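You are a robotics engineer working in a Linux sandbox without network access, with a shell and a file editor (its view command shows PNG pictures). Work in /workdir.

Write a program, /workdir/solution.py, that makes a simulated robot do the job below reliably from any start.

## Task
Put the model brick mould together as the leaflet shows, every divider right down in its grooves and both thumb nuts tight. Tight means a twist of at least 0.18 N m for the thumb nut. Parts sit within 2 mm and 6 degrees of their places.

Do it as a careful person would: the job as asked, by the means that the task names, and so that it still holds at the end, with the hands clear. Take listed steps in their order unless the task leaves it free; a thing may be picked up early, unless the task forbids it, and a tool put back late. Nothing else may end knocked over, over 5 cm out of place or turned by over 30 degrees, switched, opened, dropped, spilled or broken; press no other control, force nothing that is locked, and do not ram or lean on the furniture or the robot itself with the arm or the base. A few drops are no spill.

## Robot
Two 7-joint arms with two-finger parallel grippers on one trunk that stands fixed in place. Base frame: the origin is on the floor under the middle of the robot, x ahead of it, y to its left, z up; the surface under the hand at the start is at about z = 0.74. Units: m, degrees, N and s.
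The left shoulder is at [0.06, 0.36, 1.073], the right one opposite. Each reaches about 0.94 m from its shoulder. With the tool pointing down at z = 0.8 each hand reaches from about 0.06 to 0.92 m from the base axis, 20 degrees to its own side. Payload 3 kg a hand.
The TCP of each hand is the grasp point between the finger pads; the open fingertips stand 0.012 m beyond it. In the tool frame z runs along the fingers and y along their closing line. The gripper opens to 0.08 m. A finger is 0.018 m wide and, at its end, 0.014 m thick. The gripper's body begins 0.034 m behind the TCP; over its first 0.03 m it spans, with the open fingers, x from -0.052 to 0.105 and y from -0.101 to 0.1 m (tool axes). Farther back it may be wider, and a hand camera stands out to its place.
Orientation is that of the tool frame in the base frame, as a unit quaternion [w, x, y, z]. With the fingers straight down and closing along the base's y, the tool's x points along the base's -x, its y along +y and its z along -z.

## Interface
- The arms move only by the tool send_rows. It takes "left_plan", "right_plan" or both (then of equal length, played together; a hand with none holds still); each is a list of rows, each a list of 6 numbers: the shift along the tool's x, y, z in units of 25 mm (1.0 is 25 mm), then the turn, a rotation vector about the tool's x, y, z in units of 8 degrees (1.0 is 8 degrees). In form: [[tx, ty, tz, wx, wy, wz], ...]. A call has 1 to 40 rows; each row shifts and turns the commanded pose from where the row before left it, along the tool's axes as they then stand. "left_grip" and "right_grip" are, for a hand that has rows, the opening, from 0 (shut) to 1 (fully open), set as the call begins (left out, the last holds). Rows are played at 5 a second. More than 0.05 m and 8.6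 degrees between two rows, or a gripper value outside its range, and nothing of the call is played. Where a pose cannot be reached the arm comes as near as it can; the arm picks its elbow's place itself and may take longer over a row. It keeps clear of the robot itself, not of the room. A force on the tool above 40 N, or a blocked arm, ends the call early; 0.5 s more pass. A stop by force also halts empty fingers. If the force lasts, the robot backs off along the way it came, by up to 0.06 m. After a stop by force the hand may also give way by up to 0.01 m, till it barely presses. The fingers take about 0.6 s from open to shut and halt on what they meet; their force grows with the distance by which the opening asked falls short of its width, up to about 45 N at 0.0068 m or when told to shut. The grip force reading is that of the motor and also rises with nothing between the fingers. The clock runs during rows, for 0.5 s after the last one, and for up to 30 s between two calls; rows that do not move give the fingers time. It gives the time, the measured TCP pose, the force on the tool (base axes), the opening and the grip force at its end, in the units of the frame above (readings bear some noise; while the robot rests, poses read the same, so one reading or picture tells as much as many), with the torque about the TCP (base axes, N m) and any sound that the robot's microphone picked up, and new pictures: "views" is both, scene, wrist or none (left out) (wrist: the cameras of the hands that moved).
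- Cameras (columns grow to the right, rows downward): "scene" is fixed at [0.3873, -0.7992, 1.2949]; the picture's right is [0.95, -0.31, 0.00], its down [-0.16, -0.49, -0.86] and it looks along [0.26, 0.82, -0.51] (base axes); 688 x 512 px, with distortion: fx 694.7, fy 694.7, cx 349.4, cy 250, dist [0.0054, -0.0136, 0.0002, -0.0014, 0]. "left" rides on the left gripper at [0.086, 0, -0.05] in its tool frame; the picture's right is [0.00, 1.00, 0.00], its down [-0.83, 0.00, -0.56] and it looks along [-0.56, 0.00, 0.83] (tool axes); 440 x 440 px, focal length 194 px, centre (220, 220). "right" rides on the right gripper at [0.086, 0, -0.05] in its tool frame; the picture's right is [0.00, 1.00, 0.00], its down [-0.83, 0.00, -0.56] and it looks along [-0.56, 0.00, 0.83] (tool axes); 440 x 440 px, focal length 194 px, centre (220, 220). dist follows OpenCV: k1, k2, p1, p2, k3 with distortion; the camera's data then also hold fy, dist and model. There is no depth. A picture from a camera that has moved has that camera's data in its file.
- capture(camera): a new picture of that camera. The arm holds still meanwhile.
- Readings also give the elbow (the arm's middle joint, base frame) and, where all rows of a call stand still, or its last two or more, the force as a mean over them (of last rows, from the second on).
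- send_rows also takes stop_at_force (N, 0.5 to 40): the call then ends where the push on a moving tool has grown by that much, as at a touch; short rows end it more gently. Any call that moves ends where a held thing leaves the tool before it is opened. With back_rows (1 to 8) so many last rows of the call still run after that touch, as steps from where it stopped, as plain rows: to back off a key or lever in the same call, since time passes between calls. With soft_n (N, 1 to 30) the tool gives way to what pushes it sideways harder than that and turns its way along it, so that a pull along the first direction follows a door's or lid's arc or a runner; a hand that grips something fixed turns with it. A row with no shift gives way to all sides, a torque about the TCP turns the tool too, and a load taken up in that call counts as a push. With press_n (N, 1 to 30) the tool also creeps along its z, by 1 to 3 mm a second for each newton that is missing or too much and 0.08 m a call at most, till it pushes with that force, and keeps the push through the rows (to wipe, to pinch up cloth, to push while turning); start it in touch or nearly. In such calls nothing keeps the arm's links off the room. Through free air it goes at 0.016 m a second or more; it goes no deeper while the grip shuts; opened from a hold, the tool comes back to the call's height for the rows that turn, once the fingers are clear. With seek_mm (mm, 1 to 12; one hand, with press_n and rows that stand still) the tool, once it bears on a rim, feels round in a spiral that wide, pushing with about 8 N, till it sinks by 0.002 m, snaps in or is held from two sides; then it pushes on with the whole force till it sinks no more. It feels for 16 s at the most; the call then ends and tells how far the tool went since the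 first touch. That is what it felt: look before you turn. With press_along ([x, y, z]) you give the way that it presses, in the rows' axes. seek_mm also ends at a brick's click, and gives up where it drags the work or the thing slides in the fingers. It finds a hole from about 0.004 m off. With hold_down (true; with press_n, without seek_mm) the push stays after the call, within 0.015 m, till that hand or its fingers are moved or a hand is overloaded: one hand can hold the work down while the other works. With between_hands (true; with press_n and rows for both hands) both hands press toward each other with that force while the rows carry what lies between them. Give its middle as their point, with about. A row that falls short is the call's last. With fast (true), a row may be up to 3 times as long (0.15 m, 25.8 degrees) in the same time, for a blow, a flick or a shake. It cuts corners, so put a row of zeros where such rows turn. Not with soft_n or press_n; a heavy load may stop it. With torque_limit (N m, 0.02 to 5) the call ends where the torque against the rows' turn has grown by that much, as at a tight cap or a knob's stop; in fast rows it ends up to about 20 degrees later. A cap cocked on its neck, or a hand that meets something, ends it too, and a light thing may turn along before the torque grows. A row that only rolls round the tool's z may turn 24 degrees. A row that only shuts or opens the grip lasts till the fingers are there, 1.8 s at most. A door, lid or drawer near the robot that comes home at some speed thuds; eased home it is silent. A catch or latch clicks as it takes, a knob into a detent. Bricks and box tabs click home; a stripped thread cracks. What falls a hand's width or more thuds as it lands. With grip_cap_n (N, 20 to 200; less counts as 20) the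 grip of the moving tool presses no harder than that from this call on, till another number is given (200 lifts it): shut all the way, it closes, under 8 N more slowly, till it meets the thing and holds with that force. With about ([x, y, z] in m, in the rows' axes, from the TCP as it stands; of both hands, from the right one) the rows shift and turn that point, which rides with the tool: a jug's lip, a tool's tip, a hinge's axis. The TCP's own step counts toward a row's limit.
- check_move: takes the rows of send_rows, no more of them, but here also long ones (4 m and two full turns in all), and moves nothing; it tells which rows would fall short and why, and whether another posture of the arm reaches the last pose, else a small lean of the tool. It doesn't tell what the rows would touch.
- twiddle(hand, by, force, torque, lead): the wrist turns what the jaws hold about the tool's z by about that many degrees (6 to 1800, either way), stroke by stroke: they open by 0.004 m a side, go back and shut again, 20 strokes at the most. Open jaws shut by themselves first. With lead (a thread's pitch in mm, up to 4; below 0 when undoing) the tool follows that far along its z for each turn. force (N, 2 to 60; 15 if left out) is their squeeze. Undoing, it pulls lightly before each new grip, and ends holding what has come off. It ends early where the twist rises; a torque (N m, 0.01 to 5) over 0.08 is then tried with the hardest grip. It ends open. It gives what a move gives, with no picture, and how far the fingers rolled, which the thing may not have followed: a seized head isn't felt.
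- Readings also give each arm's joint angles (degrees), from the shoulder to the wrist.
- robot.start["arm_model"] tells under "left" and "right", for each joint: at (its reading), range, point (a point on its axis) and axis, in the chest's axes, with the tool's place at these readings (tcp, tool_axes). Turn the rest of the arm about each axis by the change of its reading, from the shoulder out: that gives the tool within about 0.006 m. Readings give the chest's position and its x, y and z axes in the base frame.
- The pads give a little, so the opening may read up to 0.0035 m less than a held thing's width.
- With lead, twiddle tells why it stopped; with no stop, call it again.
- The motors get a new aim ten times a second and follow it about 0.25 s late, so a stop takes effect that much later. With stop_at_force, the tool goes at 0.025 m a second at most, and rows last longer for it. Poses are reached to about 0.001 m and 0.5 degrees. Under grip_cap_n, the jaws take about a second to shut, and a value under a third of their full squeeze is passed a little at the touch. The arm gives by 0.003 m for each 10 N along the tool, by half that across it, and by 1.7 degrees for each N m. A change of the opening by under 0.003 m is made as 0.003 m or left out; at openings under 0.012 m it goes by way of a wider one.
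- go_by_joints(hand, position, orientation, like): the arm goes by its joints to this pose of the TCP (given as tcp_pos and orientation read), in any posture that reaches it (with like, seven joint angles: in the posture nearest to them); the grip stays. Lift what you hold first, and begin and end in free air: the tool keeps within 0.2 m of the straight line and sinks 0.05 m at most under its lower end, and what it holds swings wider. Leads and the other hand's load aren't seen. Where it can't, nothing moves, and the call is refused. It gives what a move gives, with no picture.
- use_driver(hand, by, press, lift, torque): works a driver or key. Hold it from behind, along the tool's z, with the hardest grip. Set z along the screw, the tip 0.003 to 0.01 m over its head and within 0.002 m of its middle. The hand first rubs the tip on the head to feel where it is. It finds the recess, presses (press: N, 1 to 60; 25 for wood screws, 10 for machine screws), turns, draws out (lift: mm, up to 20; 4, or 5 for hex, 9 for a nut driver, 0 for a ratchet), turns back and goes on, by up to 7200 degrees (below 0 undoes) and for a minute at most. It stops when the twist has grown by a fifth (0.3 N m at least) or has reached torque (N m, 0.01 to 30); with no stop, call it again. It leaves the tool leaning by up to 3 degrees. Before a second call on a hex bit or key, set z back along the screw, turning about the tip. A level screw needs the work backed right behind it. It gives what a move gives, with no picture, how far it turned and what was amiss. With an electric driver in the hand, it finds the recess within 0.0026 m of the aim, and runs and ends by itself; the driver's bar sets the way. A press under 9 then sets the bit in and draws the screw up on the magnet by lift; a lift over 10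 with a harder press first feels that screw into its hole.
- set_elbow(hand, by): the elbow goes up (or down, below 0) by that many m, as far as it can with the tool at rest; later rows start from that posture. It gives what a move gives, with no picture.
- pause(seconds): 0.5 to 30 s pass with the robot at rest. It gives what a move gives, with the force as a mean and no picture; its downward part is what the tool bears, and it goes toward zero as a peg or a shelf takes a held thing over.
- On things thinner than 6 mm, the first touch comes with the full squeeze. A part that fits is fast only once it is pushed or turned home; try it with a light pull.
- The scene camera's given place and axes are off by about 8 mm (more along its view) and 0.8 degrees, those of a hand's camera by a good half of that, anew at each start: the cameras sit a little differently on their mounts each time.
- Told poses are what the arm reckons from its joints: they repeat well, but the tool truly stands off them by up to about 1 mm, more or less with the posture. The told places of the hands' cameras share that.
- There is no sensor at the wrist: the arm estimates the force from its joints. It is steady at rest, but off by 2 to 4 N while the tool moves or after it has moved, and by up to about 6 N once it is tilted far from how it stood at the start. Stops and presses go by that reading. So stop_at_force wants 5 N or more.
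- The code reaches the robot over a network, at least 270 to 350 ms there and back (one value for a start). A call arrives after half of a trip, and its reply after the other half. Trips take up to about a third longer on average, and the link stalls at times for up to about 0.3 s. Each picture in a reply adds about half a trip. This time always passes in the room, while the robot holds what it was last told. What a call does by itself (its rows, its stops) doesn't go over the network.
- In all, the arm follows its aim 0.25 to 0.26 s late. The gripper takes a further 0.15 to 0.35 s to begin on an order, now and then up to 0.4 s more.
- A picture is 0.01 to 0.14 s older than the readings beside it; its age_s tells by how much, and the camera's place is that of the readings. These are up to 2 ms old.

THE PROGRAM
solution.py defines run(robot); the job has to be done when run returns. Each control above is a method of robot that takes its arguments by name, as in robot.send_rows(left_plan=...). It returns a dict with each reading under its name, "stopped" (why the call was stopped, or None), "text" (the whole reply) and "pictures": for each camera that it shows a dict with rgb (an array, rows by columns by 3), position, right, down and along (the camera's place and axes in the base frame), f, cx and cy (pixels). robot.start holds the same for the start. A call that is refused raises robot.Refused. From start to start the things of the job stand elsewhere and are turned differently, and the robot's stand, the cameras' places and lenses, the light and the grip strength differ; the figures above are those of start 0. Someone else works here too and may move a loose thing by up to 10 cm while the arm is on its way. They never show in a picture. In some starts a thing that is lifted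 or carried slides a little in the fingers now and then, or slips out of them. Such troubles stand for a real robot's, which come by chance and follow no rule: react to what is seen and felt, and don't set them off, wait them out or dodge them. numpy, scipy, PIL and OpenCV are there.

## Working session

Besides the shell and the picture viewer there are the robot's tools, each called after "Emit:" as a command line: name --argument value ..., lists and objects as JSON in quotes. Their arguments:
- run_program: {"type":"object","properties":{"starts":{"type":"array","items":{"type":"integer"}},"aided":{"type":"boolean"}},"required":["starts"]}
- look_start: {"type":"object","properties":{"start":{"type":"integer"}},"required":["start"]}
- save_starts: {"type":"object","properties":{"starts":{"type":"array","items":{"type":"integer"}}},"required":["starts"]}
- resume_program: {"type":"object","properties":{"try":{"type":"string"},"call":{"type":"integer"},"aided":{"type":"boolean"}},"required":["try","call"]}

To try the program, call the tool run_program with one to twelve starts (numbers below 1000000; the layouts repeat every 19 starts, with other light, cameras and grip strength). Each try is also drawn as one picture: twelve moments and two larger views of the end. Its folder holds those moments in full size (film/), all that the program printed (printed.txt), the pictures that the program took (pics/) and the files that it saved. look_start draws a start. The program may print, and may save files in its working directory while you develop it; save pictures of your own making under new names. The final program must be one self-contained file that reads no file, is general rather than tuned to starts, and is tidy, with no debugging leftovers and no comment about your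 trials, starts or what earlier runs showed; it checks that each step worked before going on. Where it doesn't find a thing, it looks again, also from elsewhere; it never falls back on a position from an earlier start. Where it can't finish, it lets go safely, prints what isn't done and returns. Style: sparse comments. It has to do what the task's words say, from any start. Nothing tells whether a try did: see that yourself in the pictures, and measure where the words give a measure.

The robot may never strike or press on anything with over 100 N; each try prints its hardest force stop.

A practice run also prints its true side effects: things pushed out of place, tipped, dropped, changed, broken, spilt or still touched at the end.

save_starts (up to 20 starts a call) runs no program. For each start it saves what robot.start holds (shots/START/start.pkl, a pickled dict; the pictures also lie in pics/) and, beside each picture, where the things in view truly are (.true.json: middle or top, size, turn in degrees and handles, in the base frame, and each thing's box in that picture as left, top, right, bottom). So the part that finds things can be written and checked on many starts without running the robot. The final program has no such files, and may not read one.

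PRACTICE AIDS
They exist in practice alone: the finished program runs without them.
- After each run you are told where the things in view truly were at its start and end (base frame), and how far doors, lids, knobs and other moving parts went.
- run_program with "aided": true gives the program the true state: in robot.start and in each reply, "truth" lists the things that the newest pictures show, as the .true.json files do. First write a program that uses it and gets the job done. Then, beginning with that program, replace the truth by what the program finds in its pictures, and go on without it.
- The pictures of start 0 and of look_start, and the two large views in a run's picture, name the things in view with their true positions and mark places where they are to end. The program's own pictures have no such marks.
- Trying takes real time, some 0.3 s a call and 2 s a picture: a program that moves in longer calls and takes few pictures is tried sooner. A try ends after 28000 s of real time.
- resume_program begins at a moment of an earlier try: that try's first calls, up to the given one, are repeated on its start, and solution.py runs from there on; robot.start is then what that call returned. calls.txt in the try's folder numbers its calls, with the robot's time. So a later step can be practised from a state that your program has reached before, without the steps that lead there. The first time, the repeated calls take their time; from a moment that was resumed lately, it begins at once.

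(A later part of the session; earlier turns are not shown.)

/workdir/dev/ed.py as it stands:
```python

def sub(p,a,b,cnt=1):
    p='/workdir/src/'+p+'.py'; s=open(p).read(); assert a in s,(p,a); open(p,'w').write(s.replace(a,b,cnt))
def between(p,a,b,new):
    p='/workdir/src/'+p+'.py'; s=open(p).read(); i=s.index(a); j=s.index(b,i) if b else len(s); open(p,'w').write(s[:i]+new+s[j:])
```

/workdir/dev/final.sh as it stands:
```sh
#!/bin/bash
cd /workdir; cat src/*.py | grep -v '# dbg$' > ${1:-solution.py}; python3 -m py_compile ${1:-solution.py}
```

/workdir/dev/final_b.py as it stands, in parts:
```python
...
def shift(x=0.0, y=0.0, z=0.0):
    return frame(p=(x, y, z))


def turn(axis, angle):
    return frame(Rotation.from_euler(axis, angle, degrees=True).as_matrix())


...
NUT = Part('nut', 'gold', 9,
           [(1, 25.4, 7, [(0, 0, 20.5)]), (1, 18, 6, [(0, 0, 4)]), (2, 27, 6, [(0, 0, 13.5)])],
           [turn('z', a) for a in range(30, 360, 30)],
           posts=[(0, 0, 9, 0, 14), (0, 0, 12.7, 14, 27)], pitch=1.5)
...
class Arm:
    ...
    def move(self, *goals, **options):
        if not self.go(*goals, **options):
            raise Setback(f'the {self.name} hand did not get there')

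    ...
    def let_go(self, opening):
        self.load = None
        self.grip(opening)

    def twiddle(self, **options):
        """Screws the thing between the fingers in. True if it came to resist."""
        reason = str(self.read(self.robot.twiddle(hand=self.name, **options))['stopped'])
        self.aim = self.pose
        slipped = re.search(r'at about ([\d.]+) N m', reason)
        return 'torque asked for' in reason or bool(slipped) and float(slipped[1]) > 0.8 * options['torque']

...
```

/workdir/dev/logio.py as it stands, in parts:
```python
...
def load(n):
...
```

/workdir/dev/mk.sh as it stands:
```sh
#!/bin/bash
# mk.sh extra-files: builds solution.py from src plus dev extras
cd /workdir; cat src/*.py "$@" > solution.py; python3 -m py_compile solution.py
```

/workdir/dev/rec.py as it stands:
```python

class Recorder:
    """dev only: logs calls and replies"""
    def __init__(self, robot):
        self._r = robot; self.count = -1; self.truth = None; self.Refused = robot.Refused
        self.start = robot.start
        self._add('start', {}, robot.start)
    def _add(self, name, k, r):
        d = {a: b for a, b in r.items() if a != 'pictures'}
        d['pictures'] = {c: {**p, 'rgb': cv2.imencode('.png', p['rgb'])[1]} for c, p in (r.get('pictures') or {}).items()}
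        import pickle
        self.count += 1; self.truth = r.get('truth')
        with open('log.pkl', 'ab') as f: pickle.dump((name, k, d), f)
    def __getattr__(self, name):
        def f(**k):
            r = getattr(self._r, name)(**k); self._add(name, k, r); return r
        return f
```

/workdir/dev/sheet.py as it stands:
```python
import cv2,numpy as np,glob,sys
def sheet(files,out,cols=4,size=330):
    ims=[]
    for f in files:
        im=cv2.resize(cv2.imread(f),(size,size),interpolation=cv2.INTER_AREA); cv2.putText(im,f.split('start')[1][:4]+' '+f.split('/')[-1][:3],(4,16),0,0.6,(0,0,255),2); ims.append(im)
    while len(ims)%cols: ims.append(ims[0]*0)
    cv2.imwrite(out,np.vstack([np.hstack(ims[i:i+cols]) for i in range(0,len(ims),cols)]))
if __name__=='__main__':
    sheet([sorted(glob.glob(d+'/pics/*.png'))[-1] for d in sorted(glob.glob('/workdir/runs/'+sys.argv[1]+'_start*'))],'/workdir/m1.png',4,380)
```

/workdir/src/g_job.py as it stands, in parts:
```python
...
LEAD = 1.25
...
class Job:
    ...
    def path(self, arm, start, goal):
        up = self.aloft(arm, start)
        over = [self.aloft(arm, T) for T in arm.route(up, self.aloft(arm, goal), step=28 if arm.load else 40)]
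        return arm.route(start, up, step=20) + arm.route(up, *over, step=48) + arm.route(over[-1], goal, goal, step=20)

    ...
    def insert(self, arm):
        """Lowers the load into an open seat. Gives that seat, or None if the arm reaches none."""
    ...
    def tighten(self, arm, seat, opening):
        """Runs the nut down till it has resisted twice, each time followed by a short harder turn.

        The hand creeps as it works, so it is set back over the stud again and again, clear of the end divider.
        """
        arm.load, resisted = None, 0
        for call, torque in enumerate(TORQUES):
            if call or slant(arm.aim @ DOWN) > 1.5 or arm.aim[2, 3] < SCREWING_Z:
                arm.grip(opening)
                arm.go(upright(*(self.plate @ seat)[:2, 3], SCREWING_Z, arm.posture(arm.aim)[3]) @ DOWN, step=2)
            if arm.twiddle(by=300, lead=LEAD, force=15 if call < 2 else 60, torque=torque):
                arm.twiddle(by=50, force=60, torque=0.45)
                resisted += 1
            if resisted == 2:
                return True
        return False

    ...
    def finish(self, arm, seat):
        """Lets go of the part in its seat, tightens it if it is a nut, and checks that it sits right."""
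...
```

View /workdir/m1.png

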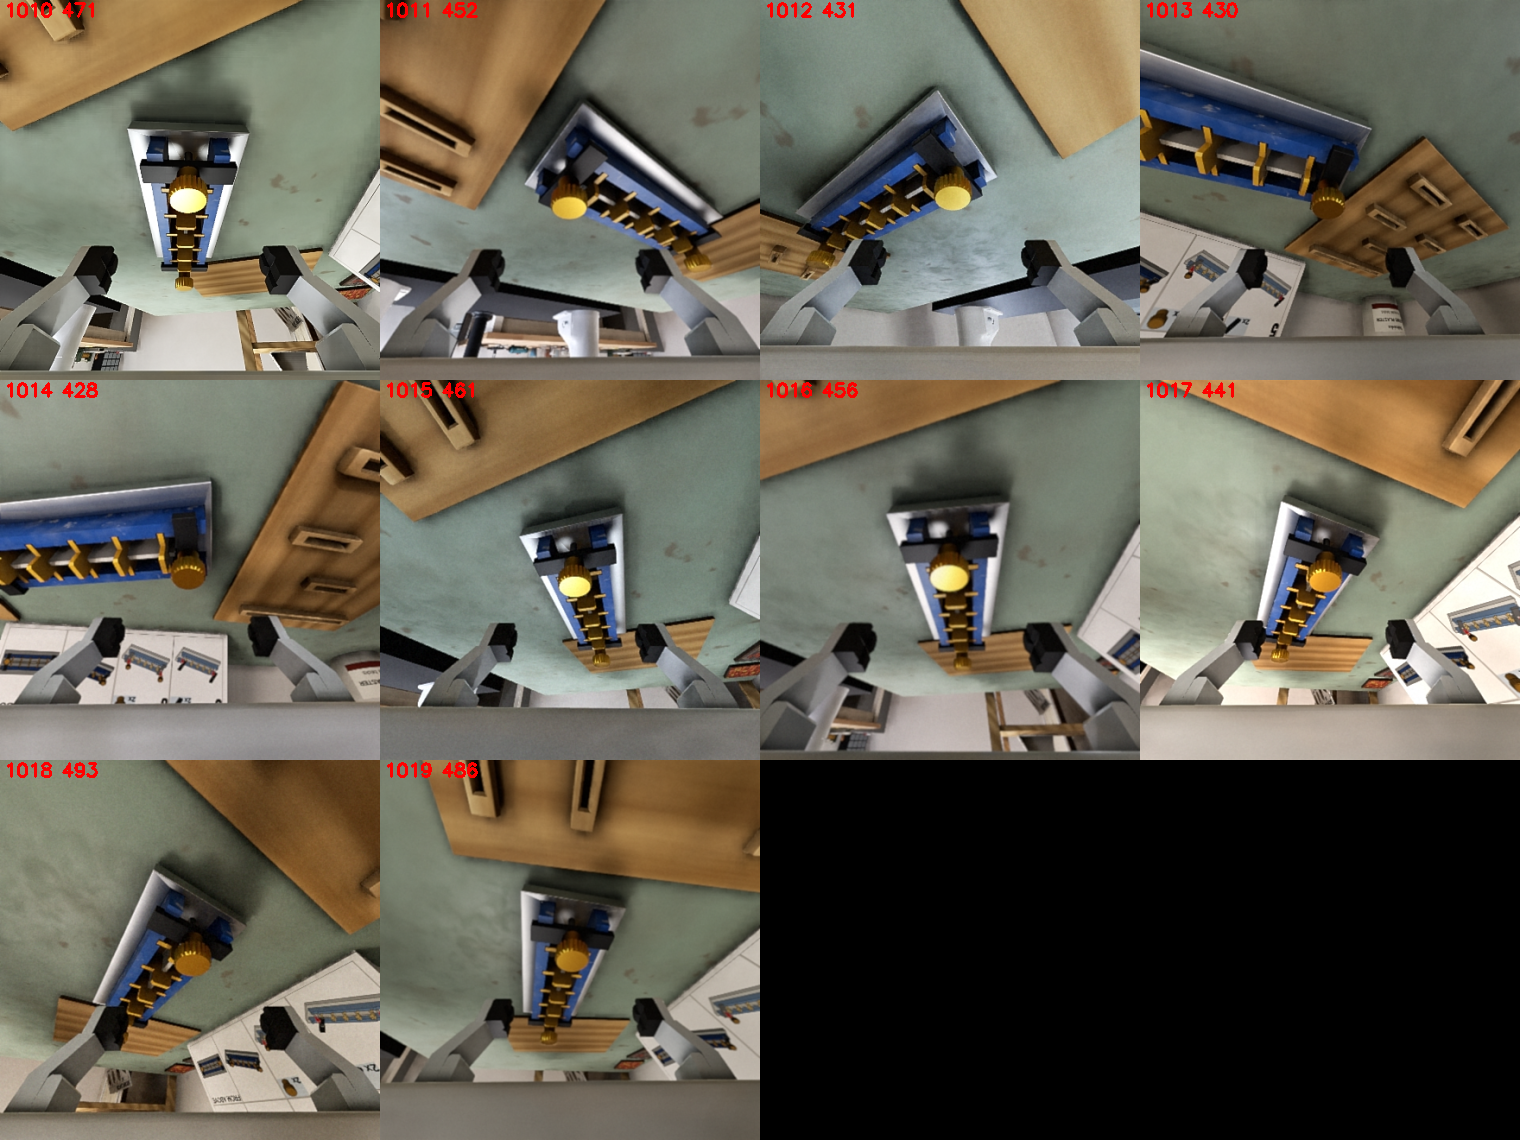

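```bash
cd /workdir; python3 - <<'E'
import sys,glob; sys.path.insert(0,'dev')
from sheet import sheet
F=sorted(glob.glob('/workdir/runs/034_start1010/pics/*.png')); sheet(F[-14:-2:2],'m1.png',3,420)
for d in sorted(glob.glob('runs/034_*')):
    L=[l.split() for l in open(d+'/calls.txt') if l[0].isdigit()]
    print(d[-4:],[round(float(L[i][1])-float(L[i-1][1])) for i in range(len(L)) if L[i][3]=='twiddle'])
E
```

```text
1010 [21, 28, 30, 20, 29, 30, 20, 25, 14, 13, 13, 20, 29, 21, 30, 29, 20, 29, 25, 13, 13, 13]
1011 [20, 28, 30, 20, 29, 30, 20, 26, 15, 13, 17, 20, 28, 20, 29, 30, 20, 30, 41, 8, 13, 17]
1012 [20, 28, 30, 20, 29, 30, 20, 25, 14, 13, 13, 20, 28, 20, 30, 30, 20, 29, 26, 14, 13, 15]
1013 [20, 28, 30, 20, 29, 30, 20, 27, 8, 14, 8, 20, 28, 29, 20, 29, 29, 20, 27, 8, 14, 8]
1014 [20, 28, 20, 29, 29, 20, 29, 25, 13, 13, 13, 20, 28, 30, 20, 29, 30, 20, 25, 13, 13, 13]
1015 [20, 28, 30, 20, 29, 30, 20, 25, 16, 13, 8, 20, 28, 30, 20, 29, 31, 20, 24, 8, 14, 8]
1016 [19, 27, 30, 20, 29, 30, 20, 26, 8, 13, 8, 20, 27, 30, 20, 29, 30, 20, 26, 8, 14, 8]
1017 [20, 28, 30, 20, 29, 30, 20, 26, 8, 13, 8, 19, 27, 30, 20, 29, 30, 20, 26, 8, 13, 16]
1018 [27, 6, 27, 29, 20, 30, 29, 20, 27, 8, 19, 27, 30, 20, 29, 30, 20, 26, 8, 13, 8]
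1019 [19, 27, 20, 30, 29, 20, 29, 28, 8, 16, 8, 19, 27, 30, 20, 29, 30, 20, 26, 8, 14, 8]
```

View /workdir/m1.png

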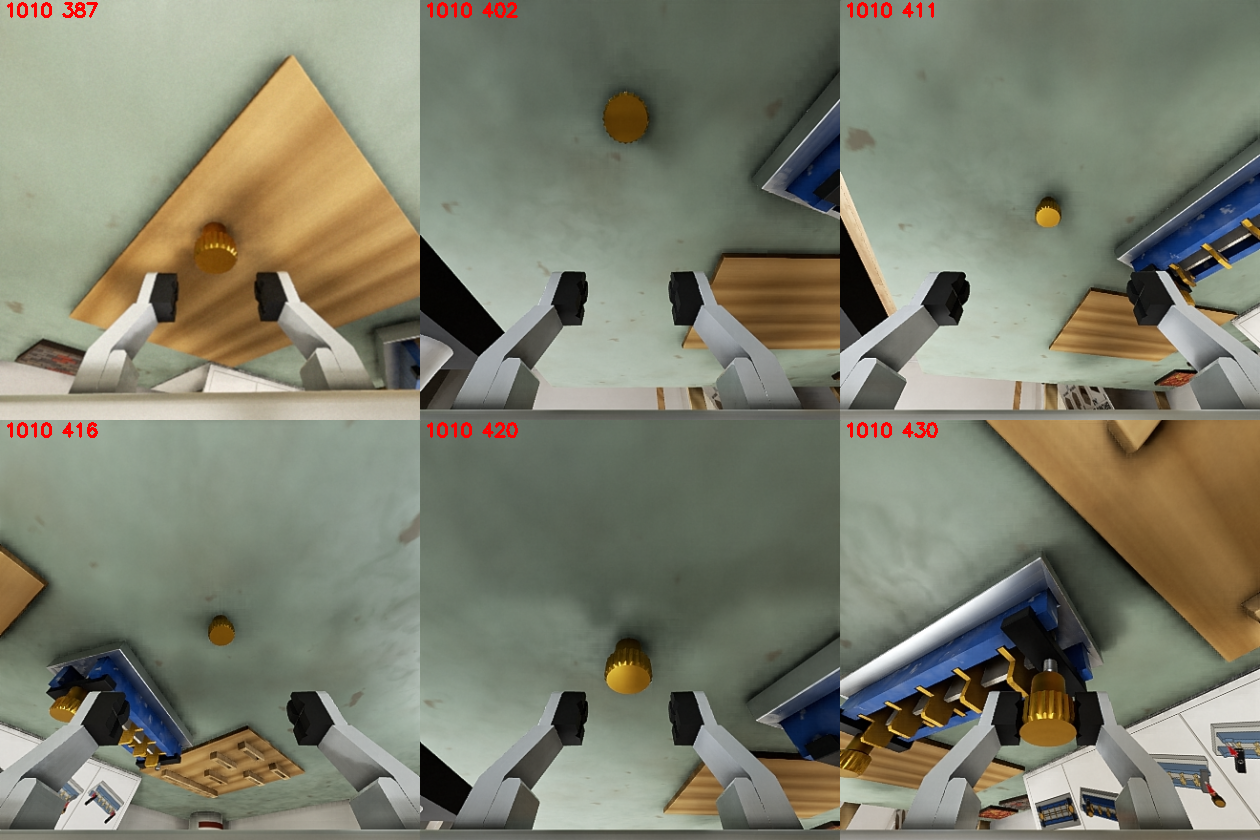

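```bash
cd /workdir; python3 - <<'E'
import sys; sys.path.insert(0,'dev')
from ed import *
sub('g_job',"""                resisted += 1
            if resisted == 2:""","""                resisted += 1
            else:
                resisted = 0
            if resisted == 2:""")
sub('g_job',"till it has resisted twice, each time followed by a short harder turn.","till it has resisted twice in a row, each time followed by a short harder turn.")
E
cat dev/drop.py; cat dev/ov.sh; ls runs | sed 's/_start.*//' | uniq -c | tr '\n' ' '
```

```text
DROP_P = dict(spine=0.8, rail=0.35, divider=0.15, bar=0.25, nut=0.4)
def hook(job):
    """dev only: lets go of parts on the way, to practise the recovery"""
    rng = np.random.default_rng(int(sum(job.robot.start['left_joint angles']) * 10 + job.robot.start['right_tcp_pos'][0] * 1e4))
    st = dict(armed=False, done=set(), n=collections.Counter())
    insert, advance = job.insert, job.advance
    def my_insert(arm):
        key = len(job.todo)
        st['armed'] = key not in st['done'] and rng.random() < DROP_P[arm.load.shape.name]
        st['done'].add(key)
        job.park(job.other(arm))
        return insert(arm)
    def my_advance(shape):
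        st['n'][len(job.todo)] += 1
        snapshot(job)
        if st['n'][len(job.todo)] > 7:
            note('#### END', shape.name)
            job.todo.clear()
            return
        return advance(shape)
    job.insert, job.advance = my_insert, my_advance
    for arm in job.arms:
        def my_play(poses, grip=None, arm=arm, play=arm.play, **o):
            if st['armed'] and arm.load and len(poses) > 4:
                st['armed'] = False
                k = int(rng.integers(1, max(2, len(poses) * (0.45 if rng.random() < 0.5 else 0.95))))
                play(poses[:k])
                note('#### DROP', arm.load.shape.name, k, len(poses), arm.pose[:3, 3], job.robot.count)
                play(poses[k:k + 3], grip=min(80, arm.grasp.width + 14))
            return play(poses, grip, **o)
        arm.play = my_play
    return job
#!/bin/bash
# ov.sh DIR first last: the main lines of a debug log
grep -n "" /workdir/runs/$1/dbg.txt | sed -n "${2:-1},${3:-99999}p" | grep -E "^[0-9]+:(==|!!|####|found|search|drag|down|meet|nudge|mould|check${4:+|$4})" | cut -c1-${W:-150}
      1 002       1 003       1 004       6 005       2 006       1 007      12 008       1 009       3 010       8 011       8 012       6 013       6 014       6 015       1 016       4 017       1 018       5 019       3 022       1 023       1 024       4 025       1 026       6 027       8 028       1 029      10 030       3 031       1 032       1 033      10 034 
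```

```bash
cd /workdir; sed -i "s/\] > 7:/] > 14:/" dev/drop.py; cat > dev/x_quick.py <<'E'

_slow_hook = hook
def hook(job):
    job = _slow_hook(job); finish = job.finish
    def my_finish(arm, seat):
        if arm.load.shape is not NUT: return finish(arm, seat)
        arm.twiddle(by=300, lead=LEAD, force=15, torque=0.3); arm.let_go(36); arm.move(arm.aim @ shift(z=-28), step=7)
        job.todo = [(s, T) for s, T in job.todo if T is not seat]; job.built.append((NUT, seat @ shift(z=6.5)))
    job.finish = my_finish
    return job
E
dev/mk.sh dev/rec.py dev/dbg.py dev/drop.py dev/x_quick.py
```

```text
(no output)
```

Emit:
run_program --starts '[81,82,83,84,85,86]' --aided true

```text
start 81: the program ran to its end; ended at 1099 s after 463 calls; force stops 0; side effects: none; picture: runs/035_start81/film.png
truly, at the start (base frame, m): mould plate middle [0.67, -0.028, 0.768], turned -100.0 degrees; slotted spine middle [0.808, 0.265, 0.764], turned -88.0 degrees; mould divider middle [0.602, 0.319, 0.769], turned -88.0 degrees; mould divider middle [0.605, 0.199, 0.769], turned -88.0 degrees; mould divider middle [0.667, 0.321, 0.769], turned -88.0 degrees; mould divider middle [0.67, 0.201, 0.769], turned -88.0 degrees; mould divider middle [0.733, 0.263, 0.769], turned -88.0 degrees; side rail middle [0.75, -0.32, 0.762], turned -90.0 degrees; clamp bar middle [0.635, -0.23, 0.752], turned -90.0 degrees; side rail middle [0.815, -0.32, 0.762], turned -90.0 degrees; clamp bar middle [0.635, -0.29, 0.752], turned -90.0 degrees; thumb nut middle [0.6, -0.355, 0.761], turned -90.0 degrees; thumb nut middle [0.66, -0.405, 0.761], turned -90.0 degrees; clamp parts board middle [0.71, -0.32, 0.744], turned -90.0 degrees; divider parts board middle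 [0.713, 0.262, 0.75], turned -88.0 degrees
truly, at the end (base frame, m): mould plate middle [0.671, -0.028, 0.768], turned -100.0 degrees; slotted spine middle [0.671, -0.028, 0.767], turned -100.0 degrees; mould divider middle [0.684, 0.047, 0.777], turned 170.0 degrees; mould divider middle [0.664, -0.065, 0.777], turned 170.0 degrees; mould divider middle [0.677, 0.01, 0.777], turned 170.0 degrees; mould divider middle [0.658, -0.103, 0.777], turned 170.0 degrees; mould divider middle [0.671, -0.028, 0.777], turned 170.0 degrees; side rail middle [0.646, -0.023, 0.767], turned -100.0 degrees; clamp bar middle [0.654, -0.123, 0.782], turned -100.0 degrees; side rail middle [0.696, -0.032, 0.767], turned 80.0 degrees; clamp bar middle [0.688, 0.068, 0.782], turned -100.0 degrees; thumb nut middle [0.688, 0.068, 0.807], turned -5.0 degrees; thumb nut middle [0.654, -0.123, 0.807], turned 16.0 degrees; clamp parts board middle [0.71, -0.32, 0.744], turned -90.0 degrees; divider parts board middle [0.711, 0.262, 0.75], turned -88.0 degrees; sealed plaster tub middle [0.985, 0.565, 0.803], turned -75.0 degrees
the spine slipped out of the fingers
the divider is not where it was
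the bar slipped out of the fingers
the bar has been moved
the nut slipped out of the fingers
the nut slipped out of the fingers
The mould is together and both nuts are tight.

start 82: the program ran to its end; ended at 1006 s after 446 calls; force stops 1, the hardest at 40 N; side effects: none; picture: runs/035_start82/film.png
truly, at the start (base frame, m): mould plate middle [0.67, 0.071, 0.768], turned -70.0 degrees; slotted spine middle [0.795, 0.347, 0.764], turned -89.0 degrees; mould divider middle [0.59, 0.405, 0.769], turned -89.0 degrees; mould divider middle [0.591, 0.285, 0.769], turned -89.0 degrees; mould divider middle [0.655, 0.406, 0.769], turned -89.0 degrees; mould divider middle [0.656, 0.286, 0.769], turned -89.0 degrees; mould divider middle [0.72, 0.346, 0.769], turned -89.0 degrees; side rail middle [0.75, -0.22, 0.762], turned -90.0 degrees; clamp bar middle [0.635, -0.13, 0.752], turned -90.0 degrees; side rail middle [0.815, -0.22, 0.762], turned -90.0 degrees; clamp bar middle [0.635, -0.19, 0.752], turned -90.0 degrees; thumb nut middle [0.6, -0.255, 0.761], turned -90.0 degrees; thumb nut middle [0.66, -0.305, 0.761], turned -90.0 degrees; divider parts board middle [0.7, 0.346, 0.75], turned -89.0 degrees; clamp parts board middle [0.71, -0.22, 0.744], turned -90.0 degrees
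truly, at the end (base frame, m): mould plate middle [0.67, 0.071, 0.768], turned -71.0 degrees; slotted spine middle [0.67, 0.071, 0.767], turned -71.0 degrees; mould divider middle [0.645, 0.143, 0.777], turned -160.0 degrees; mould divider middle [0.683, 0.035, 0.777], turned -160.0 degrees; mould divider middle [0.696, -0.001, 0.777], turned -160.0 degrees; mould divider middle [0.67, 0.071, 0.777], turned -161.0 degrees; mould divider middle [0.658, 0.107, 0.777], turned -160.0 degrees; side rail middle [0.646, 0.063, 0.767], turned -71.0 degrees; clamp bar middle [0.638, 0.163, 0.782], turned -70.0 degrees; side rail middle [0.694, 0.08, 0.767], turned 109.0 degrees; clamp bar middle [0.703, -0.02, 0.782], turned -70.0 degrees; thumb nut middle [0.638, 0.163, 0.807], turned -22.0 degrees; thumb nut middle [0.702, -0.02, 0.807], turned 15.0 degrees; divider parts board middle [0.7, 0.346, 0.75], turned -89.0 degrees; clamp parts board middle [0.71, -0.22, 0.744], turned -90.0 degrees
the spine slipped out of the fingers
the rail slipped out of the fingers
the rail slipped out of the fingers
the bar was missed
the nut slipped out of the fingers
the nut slipped out of the fingers
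the nut slipped out of the fingers
The mould is together and both nuts are tight.

start 83: the program ran to its end; ended at 1012 s after 456 calls; force stops 0; side effects: none; picture: runs/035_start83/film.png
truly, at the start (base frame, m): mould plate middle [0.666, -0.028, 0.768], turned -77.0 degrees; slotted spine middle [0.773, 0.258, 0.764], turned -93.0 degrees; mould divider middle [0.572, 0.328, 0.769], turned -93.0 degrees; mould divider middle [0.566, 0.208, 0.769], turned -93.0 degrees; mould divider middle [0.636, 0.325, 0.769], turned -93.0 degrees; mould divider middle [0.631, 0.205, 0.769], turned -93.0 degrees; mould divider middle [0.698, 0.262, 0.769], turned -93.0 degrees; side rail middle [0.755, -0.336, 0.762], turned -91.0 degrees; clamp bar middle [0.642, -0.244, 0.752], turned -91.0 degrees; side rail middle [0.82, -0.337, 0.762], turned -91.0 degrees; clamp bar middle [0.641, -0.304, 0.752], turned -91.0 degrees; thumb nut middle [0.605, -0.368, 0.761], turned -91.0 degrees; thumb nut middle [0.664, -0.419, 0.761], turned -91.0 degrees; divider parts board middle [0.678, 0.263, 0.75], turned -93.0 degrees; clamp parts board middle [0.715, -0.335, 0.744], turned -91.0 degrees
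truly, at the end (base frame, m): mould plate middle [0.665, -0.029, 0.768], turned -76.0 degrees; slotted spine middle [0.665, -0.029, 0.767], turned -76.0 degrees; mould divider middle [0.683, -0.103, 0.777], turned -166.0 degrees; mould divider middle [0.656, 0.008, 0.777], turned -166.0 degrees; mould divider middle [0.647, 0.045, 0.777], turned -166.0 degrees; mould divider middle [0.665, -0.029, 0.777], turned 13.0 degrees; mould divider middle [0.674, -0.066, 0.777], turned -166.0 degrees; side rail middle [0.641, -0.035, 0.767], turned -76.0 degrees; clamp bar middle [0.643, 0.066, 0.782], turned -77.0 degrees; side rail middle [0.689, -0.023, 0.767], turned 104.0 degrees; clamp bar middle [0.688, -0.123, 0.782], turned -77.0 degrees; thumb nut middle [0.688, -0.123, 0.807], turned 9.0 degrees; thumb nut middle [0.642, 0.066, 0.807], turned 7.0 degrees; clamp parts board middle [0.715, -0.335, 0.744], turned -91.0 degrees; divider parts board middle [0.678, 0.263, 0.75], turned -93.0 degrees; sealed plaster tub middle [0.985, 0.565, 0.803], turned -75.0 degrees
the spine slipped out of the fingers
the rail slipped out of the fingers
the divider slipped out of the fingers
the bar slipped out of the fingers
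the nut slipped out of the fingers
The mould is together and both nuts are tight.

start 84: the program ran to its end; ended at 1403 s after 622 calls; force stops 1, the hardest at 40 N; side effects: none; picture: runs/035_start84/film.png
truly, at the start (base frame, m): mould plate middle [0.715, 0.051, 0.768], turned -97.0 degrees; slotted spine middle [0.824, 0.344, 0.764], turned -90.0 degrees; mould divider middle [0.618, 0.404, 0.769], turned -90.0 degrees; mould divider middle [0.619, 0.284, 0.769], turned -90.0 degrees; mould divider middle [0.683, 0.404, 0.769], turned -90.0 degrees; mould divider middle [0.684, 0.284, 0.769], turned -90.0 degrees; mould divider middle [0.749, 0.344, 0.769], turned -90.0 degrees; side rail middle [0.8, -0.22, 0.762], turned -90.0 degrees; clamp bar middle [0.685, -0.13, 0.752], turned -90.0 degrees; side rail middle [0.875, -0.238, 0.762], turned -95.0 degrees; clamp bar middle [0.685, -0.19, 0.752], turned -90.0 degrees; thumb nut middle [0.65, -0.255, 0.761], turned -90.0 degrees; thumb nut middle [0.71, -0.305, 0.761], turned -90.0 degrees; clamp parts board middle [0.76, -0.22, 0.744], turned -90.0 degrees; divider parts board middle [0.729, 0.344, 0.75], turned -90.0 degrees
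truly, at the end (base frame, m): mould plate middle [0.715, 0.051, 0.768], turned -97.0 degrees; slotted spine middle [0.715, 0.051, 0.767], turned -97.0 degrees; mould divider middle [0.723, 0.126, 0.777], turned 173.0 degrees; mould divider middle [0.711, 0.013, 0.777], turned 173.0 degrees; mould divider middle [0.719, 0.088, 0.777], turned 173.0 degrees; mould divider middle [0.706, -0.025, 0.777], turned 173.0 degrees; mould divider middle [0.715, 0.051, 0.777], turned 173.0 degrees; side rail middle [0.69, 0.054, 0.767], turned -97.0 degrees; clamp bar middle [0.726, 0.148, 0.782], turned 84.0 degrees; side rail middle [0.74, 0.048, 0.767], turned 83.0 degrees; clamp bar middle [0.704, -0.045, 0.782], turned -97.0 degrees; thumb nut middle [0.704, -0.046, 0.807], turned -3.0 degrees; thumb nut middle [0.726, 0.147, 0.807], turned -40.0 degrees; divider parts board middle [0.729, 0.344, 0.75], turned -90.0 degrees; clamp parts board middle [0.76, -0.22, 0.744], turned -90.0 degrees
the rail slipped out of the fingers
the rail slipped out of the fingers
the divider slipped out of the fingers
the divider slipped out of the fingers
the divider slipped out of the fingers
the bar slipped out of the fingers
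the bar slipped out of the fingers
the bar had to be pulled into the open
the nut slipped out of the fingers
the nut slipped out of the fingers
The mould is together and both nuts are tight.

start 85: the program ran to its end; ended at 930 s after 405 calls; force stops 0; side effects: none; picture: runs/035_start85/film.png
truly, at the start (base frame, m): mould plate middle [0.689, 0.1, 0.768], turned -100.0 degrees; slotted spine middle [0.794, 0.392, 0.764], turned -92.0 degrees; mould divider middle [0.591, 0.459, 0.769], turned -92.0 degrees; mould divider middle [0.587, 0.339, 0.769], turned -92.0 degrees; mould divider middle [0.656, 0.457, 0.769], turned -92.0 degrees; mould divider middle [0.652, 0.337, 0.769], turned -92.0 degrees; mould divider middle [0.719, 0.395, 0.769], turned -92.0 degrees; side rail middle [0.754, -0.169, 0.762], turned -90.0 degrees; clamp bar middle [0.64, -0.078, 0.752], turned -90.0 degrees; side rail middle [0.819, -0.17, 0.762], turned -90.0 degrees; clamp bar middle [0.639, -0.138, 0.752], turned -90.0 degrees; thumb nut middle [0.604, -0.203, 0.761], turned -90.0 degrees; thumb nut middle [0.663, -0.253, 0.761], turned -90.0 degrees; clamp parts board middle [0.714, -0.169, 0.744], turned -90.0 degrees; divider parts board middle [0.699, 0.395, 0.75], turned -92.0 degrees
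truly, at the end (base frame, m): mould plate middle [0.688, 0.1, 0.768], turned -100.0 degrees; slotted spine middle [0.689, 0.1, 0.767], turned -100.0 degrees; mould divider middle [0.702, 0.175, 0.777], turned 170.0 degrees; mould divider middle [0.683, 0.062, 0.777], turned 170.0 degrees; mould divider middle [0.695, 0.137, 0.777], turned 170.0 degrees; mould divider middle [0.676, 0.025, 0.777], turned 170.0 degrees; mould divider middle [0.689, 0.1, 0.777], turned 170.0 degrees; side rail middle [0.664, 0.104, 0.767], turned -100.0 degrees; clamp bar middle [0.673, 0.004, 0.782], turned -100.0 degrees; side rail middle [0.713, 0.096, 0.767], turned 80.0 degrees; clamp bar middle [0.705, 0.196, 0.782], turned -100.0 degrees; thumb nut middle [0.672, 0.004, 0.807], turned -19.0 degrees; thumb nut middle [0.705, 0.195, 0.807], turned 45.0 degrees; divider parts board middle [0.699, 0.395, 0.75], turned -92.0 degrees; clamp parts board middle [0.714, -0.169, 0.744], turned -90.0 degrees
the spine slipped out of the fingers
the rail slipped out of the fingers
the divider slipped out of the fingers
the nut slipped out of the fingers
The mould is together and both nuts are tight.

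start 86: the program ran to its end; ended at 1319 s after 535 calls; force stops 0; side effects: none; picture: runs/035_start86/film.png
truly, at the start (base frame, m): mould plate middle [0.678, 0.101, 0.768], turned -101.0 degrees; slotted spine middle [0.786, 0.38, 0.764], turned -98.0 degrees; mould divider middle [0.591, 0.468, 0.769], turned -98.0 degrees; mould divider middle [0.574, 0.349, 0.769], turned -98.0 degrees; mould divider middle [0.655, 0.459, 0.769], turned -98.0 degrees; mould divider middle [0.639, 0.34, 0.769], turned -98.0 degrees; mould divider middle [0.711, 0.391, 0.769], turned -98.0 degrees; side rail middle [0.747, -0.175, 0.762], turned -85.0 degrees; clamp bar middle [0.626, -0.095, 0.752], turned -85.0 degrees; side rail middle [0.812, -0.17, 0.762], turned -85.0 degrees; clamp bar middle [0.63, -0.154, 0.752], turned -85.0 degrees; thumb nut middle [0.601, -0.222, 0.761], turned -85.0 degrees; thumb nut middle [0.664, -0.267, 0.761], turned -85.0 degrees; divider parts board middle [0.692, 0.393, 0.75], turned -98.0 degrees; clamp parts board middle [0.708, -0.178, 0.744], turned -85.0 degrees
truly, at the end (base frame, m): mould plate middle [0.678, 0.101, 0.768], turned -101.0 degrees; slotted spine middle [0.678, 0.101, 0.767], turned -101.0 degrees; mould divider middle [0.692, 0.176, 0.777], turned 170.0 degrees; mould divider middle [0.671, 0.064, 0.777], turned 169.0 degrees; mould divider middle [0.685, 0.139, 0.777], turned 170.0 degrees; mould divider middle [0.664, 0.027, 0.777], turned 170.0 degrees; mould divider middle [0.678, 0.101, 0.777], turned 169.0 degrees; side rail middle [0.653, 0.106, 0.767], turned -101.0 degrees; clamp bar middle [0.66, 0.007, 0.782], turned -100.0 degrees; side rail middle [0.703,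 0.097, 0.767], turned 79.0 degrees; clamp bar middle [0.697, 0.197, 0.782], turned -100.0 degrees; thumb nut middle [0.66, 0.006, 0.807], turned -6.0 degrees; thumb nut middle [0.696, 0.197, 0.807], turned 26.0 degrees; divider parts board middle [0.692, 0.396, 0.75], turned -98.0 degrees; clamp parts board middle [0.708, -0.178, 0.744], turned -85.0 degrees
the rail slipped out of the fingers
the divider slipped out of the fingers
the divider had to be pulled into the open
the divider had to be pulled into the open
the divider had to be pulled into the open
the divider had to be pulled into the open
the divider had to be pulled into the open
the divider slipped out of the fingers
the bar slipped out of the fingers
the nut slipped out of the fingers
the nut slipped out of the fingers
The mould is together and both nuts are tight.
```

```bash
cd /workdir; n=$(grep -n "DROP divider" runs/035_start86/dbg.txt | head -1 | cut -d: -f1); dev/ov.sh 035_start86 $n $((n+75)) 'pick|  stop' | cut -c1-130 | head -48; for s in 82 84; do grep -B3 -A2 "passed its limit" runs/035_start$s/dbg.txt | cut -c1-140; done
```

```text
118:#### DROP divider 8 17 [700.2 280.3 850. ] 186
119:!! the divider slipped out of the fingers
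120:search divider [692.9 213.9 849.9]
121:found divider [691.1 244.  749.9] 103 top 1039 q 0.69
122:  stop left 445.20 [-0.  -0.4 10.8] [1.5, 2.0, 5.5] 0.00 stopped in row 15 (left hand): the force on the tool changed by as mu
123:drag divider left [691.1 244.  766.4 -60.   -0.   -0. ] [-19.3   5.2   0. ] left 6.8
124:  stop left 447.60 [ 0.2 -0.1 -5.8] [0.8, 3.4, 3.1] 0.00 None press
125:!! the divider had to be pulled into the open
126:search divider [671.8 249.2 749.9]
127:found divider [689.9 245.9 749.5] 105 top 1146 q 0.67
128:  stop left 490.00 [-0.4  0.8  9.9] [0.5, 0.7, 3.2] 0.00 stopped in row 15 (left hand): the force on the tool changed by as mu
129:drag divider left [689.9 245.9 766.3 -60.   -0.   -0. ] [ 9.7 -2.6  0. ] left 5.9
130:  stop left 491.80 [0.3 0.3 0.1] [-2.6, 4.5, 6.7] 0.00 None press
131:!! the divider had to be pulled into the open
132:search divider [699.5 243.3 749.5]
133:found divider [697.4 245.1 748.9] 105 top 1216 q 0.65
134:  stop left 532.90 [-0.1  0.8  9.8] [1.9, 1.9, 4.4] 0.00 stopped in row 16 (left hand): the force on the tool changed by as mu
135:drag divider left [697.4 245.1 765.7 -60.   -0.   -0. ] [ 9.7 -2.6  0. ] left 5.8
136:  stop left 534.70 [ 0.6  0.3 -0.7] [-0.4, 4.8, 5.1] 0.00 None press
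137:!! the divider had to be pulled into the open
138:search divider [707.  242.5 748.9]
139:found divider [706.4 243.5 748.8] 104 top 1255 q 0.66
140:drag divider left [706.4 243.5 765.4 -60.   -0.   -0. ] [-10.   0.   0.] left -3.0
141:  stop left 578.50 [ 0.4 -0.5 -3.1] [1.9, 0.2, 5.9] 0.00 None press
142:!! the divider had to be pulled into the open
143:search divider [696.4 243.5 748.8]
144:found divider [706.4 244.3 741.8] 91 top 1130 q 0.70
145:  stop left 620.00 [-0.1 -0.7  6.2] [0.9, 5.0, 2.7] 0.00 stopped in row 18 (left hand): the force on the tool changed by as mu
146:drag divider left [706.4 241.2 758.6  90.  -25.    0. ] [ 77.3 -20.7   0. ] left 2.2
147:  stop left 626.50 [1.5 0.8 0. ] [-0.6, 3.0, 6.1] 0.00 None press
148:!! the divider had to be pulled into the open
149:search divider [783.7 223.6 741.8]
150:found divider [783.5 225.1 741.7] 90 top 1200 q 0.75
151:== divider left stage 639.40
152:pick divider left 245 True q 0.96 [-0.8 -1.5 -0.2  0.  -0.3  0. ] hand [783.5 225.1 753.4  68.1  -0.   -0. ] open 55 [  0.  -1
156:  stop left 681.30 [90.4 56.3 58.8] [3.9, 3.2, 1.4] 0.00 stopped in row 16 (left hand): the held thing left the tool; the comm
157:!! the divider slipped out of the fingers
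158:search divider [560.3  87.1 826.1]
159:found divider [567.2  75.9 741.6] 90 top 1059 q 0.72
160:== divider left stage 691.80
161:pick divider left 264 True q 0.94 [-0.9 -1.5  0.3 -0.  -0.1  0. ] hand [567.2  75.9 753.3 -33.9   0.   -0. ] open 55 [  0.  -1
165:  stop left 740.00 [ 0.3 -0.7  7.2] [0.9, 2.0, 2.0] 38.10 stopped in row 12 (left hand): the force on the tool changed by as m
166:down divider [450.5  30.  742. ] 90.00 [469.9  29.7 753.3 -89.8   0.    0.1] left 1.2
167:== divider left pass 743.70
168:pick divider left 280 True q 0.87 [ 1.6 -0.9 -0.6  0.   0.   0. ] hand [459.5  30.  752.7  -0.    0.    0. ] open 61 [  0.  -1
172:check left every row is in reach
173:check right every row is in reach
174:meet [499.9  43.9 864.1 -89.8 -45.3  -0. ] [500.1  16.1 875.9  89.9  45.3  -0. ] [ 0.  0. 38.]
== bar left direct 648.10
pick bar left 299 True q 0.21 [ 0.2 -0.3  0.5 -0.   0.  -0.3] hand [ 634.4 -129.6  760.6  -89.6   -0.    -0. ] open 80 [ 0.   0.  13.3]
  near q 0.79 0.47 [-0.1 -0.9 -0.3  0.   0.   0. ] [-0.  -0.1  0.3  0.   0.  -0. ]
  stop left 664.10 [-0.3  0.2  1.7] [-0.7, 2.0, -0.3] 44.20 stopped in row 1 (left hand): the force on the tool passed its limit at 40 N (th
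  shut 1.07 0.00
!! the bar was missed
== divider right pass 642.00
pick divider right 297 True q 0.92 [ 0.3 -0.8  0.   0.   0.   0. ] hand [521.  -57.6 753.3  90.6  -0.   -0. ] open 61 [  0.  -11.7   9. ]
  near q 0.89 0.93 [-0.4 -0.2 -0.   0.  -0.1 -0. ] [-0.2 -0.2  0.   0.   0.  -0. ]
  stop right 675.40 [ 0.3 -0.5  1. ] [-2.0, 1.8, 1.7] 44.20 stopped in row 1 (right hand): the force on the tool passed its limit at 40 N (t
  shut 0.06 44.20
  load 308 [-0.1  0.1 -0.3  0.1  0.3 -0.1] q 0.72
```

```bash
cd /workdir; dev/final.sh; python3 dev/unused.py solution.py; cp solution.py dev/final_c.py; diff dev/final_b.py dev/final_c.py; grep -n "note(\|dump(\|dbg\|truth\|Recorder\|open(" solution.py
```

```text
arg doubt arm
1638c1638
<         """Runs the nut down till it has resisted twice, each time followed by a short harder turn.
---
>         """Runs the nut down till it has resisted twice in a row, each time followed by a short harder turn.
1649a1650,1651
>             else:
>                 resisted = 0
```

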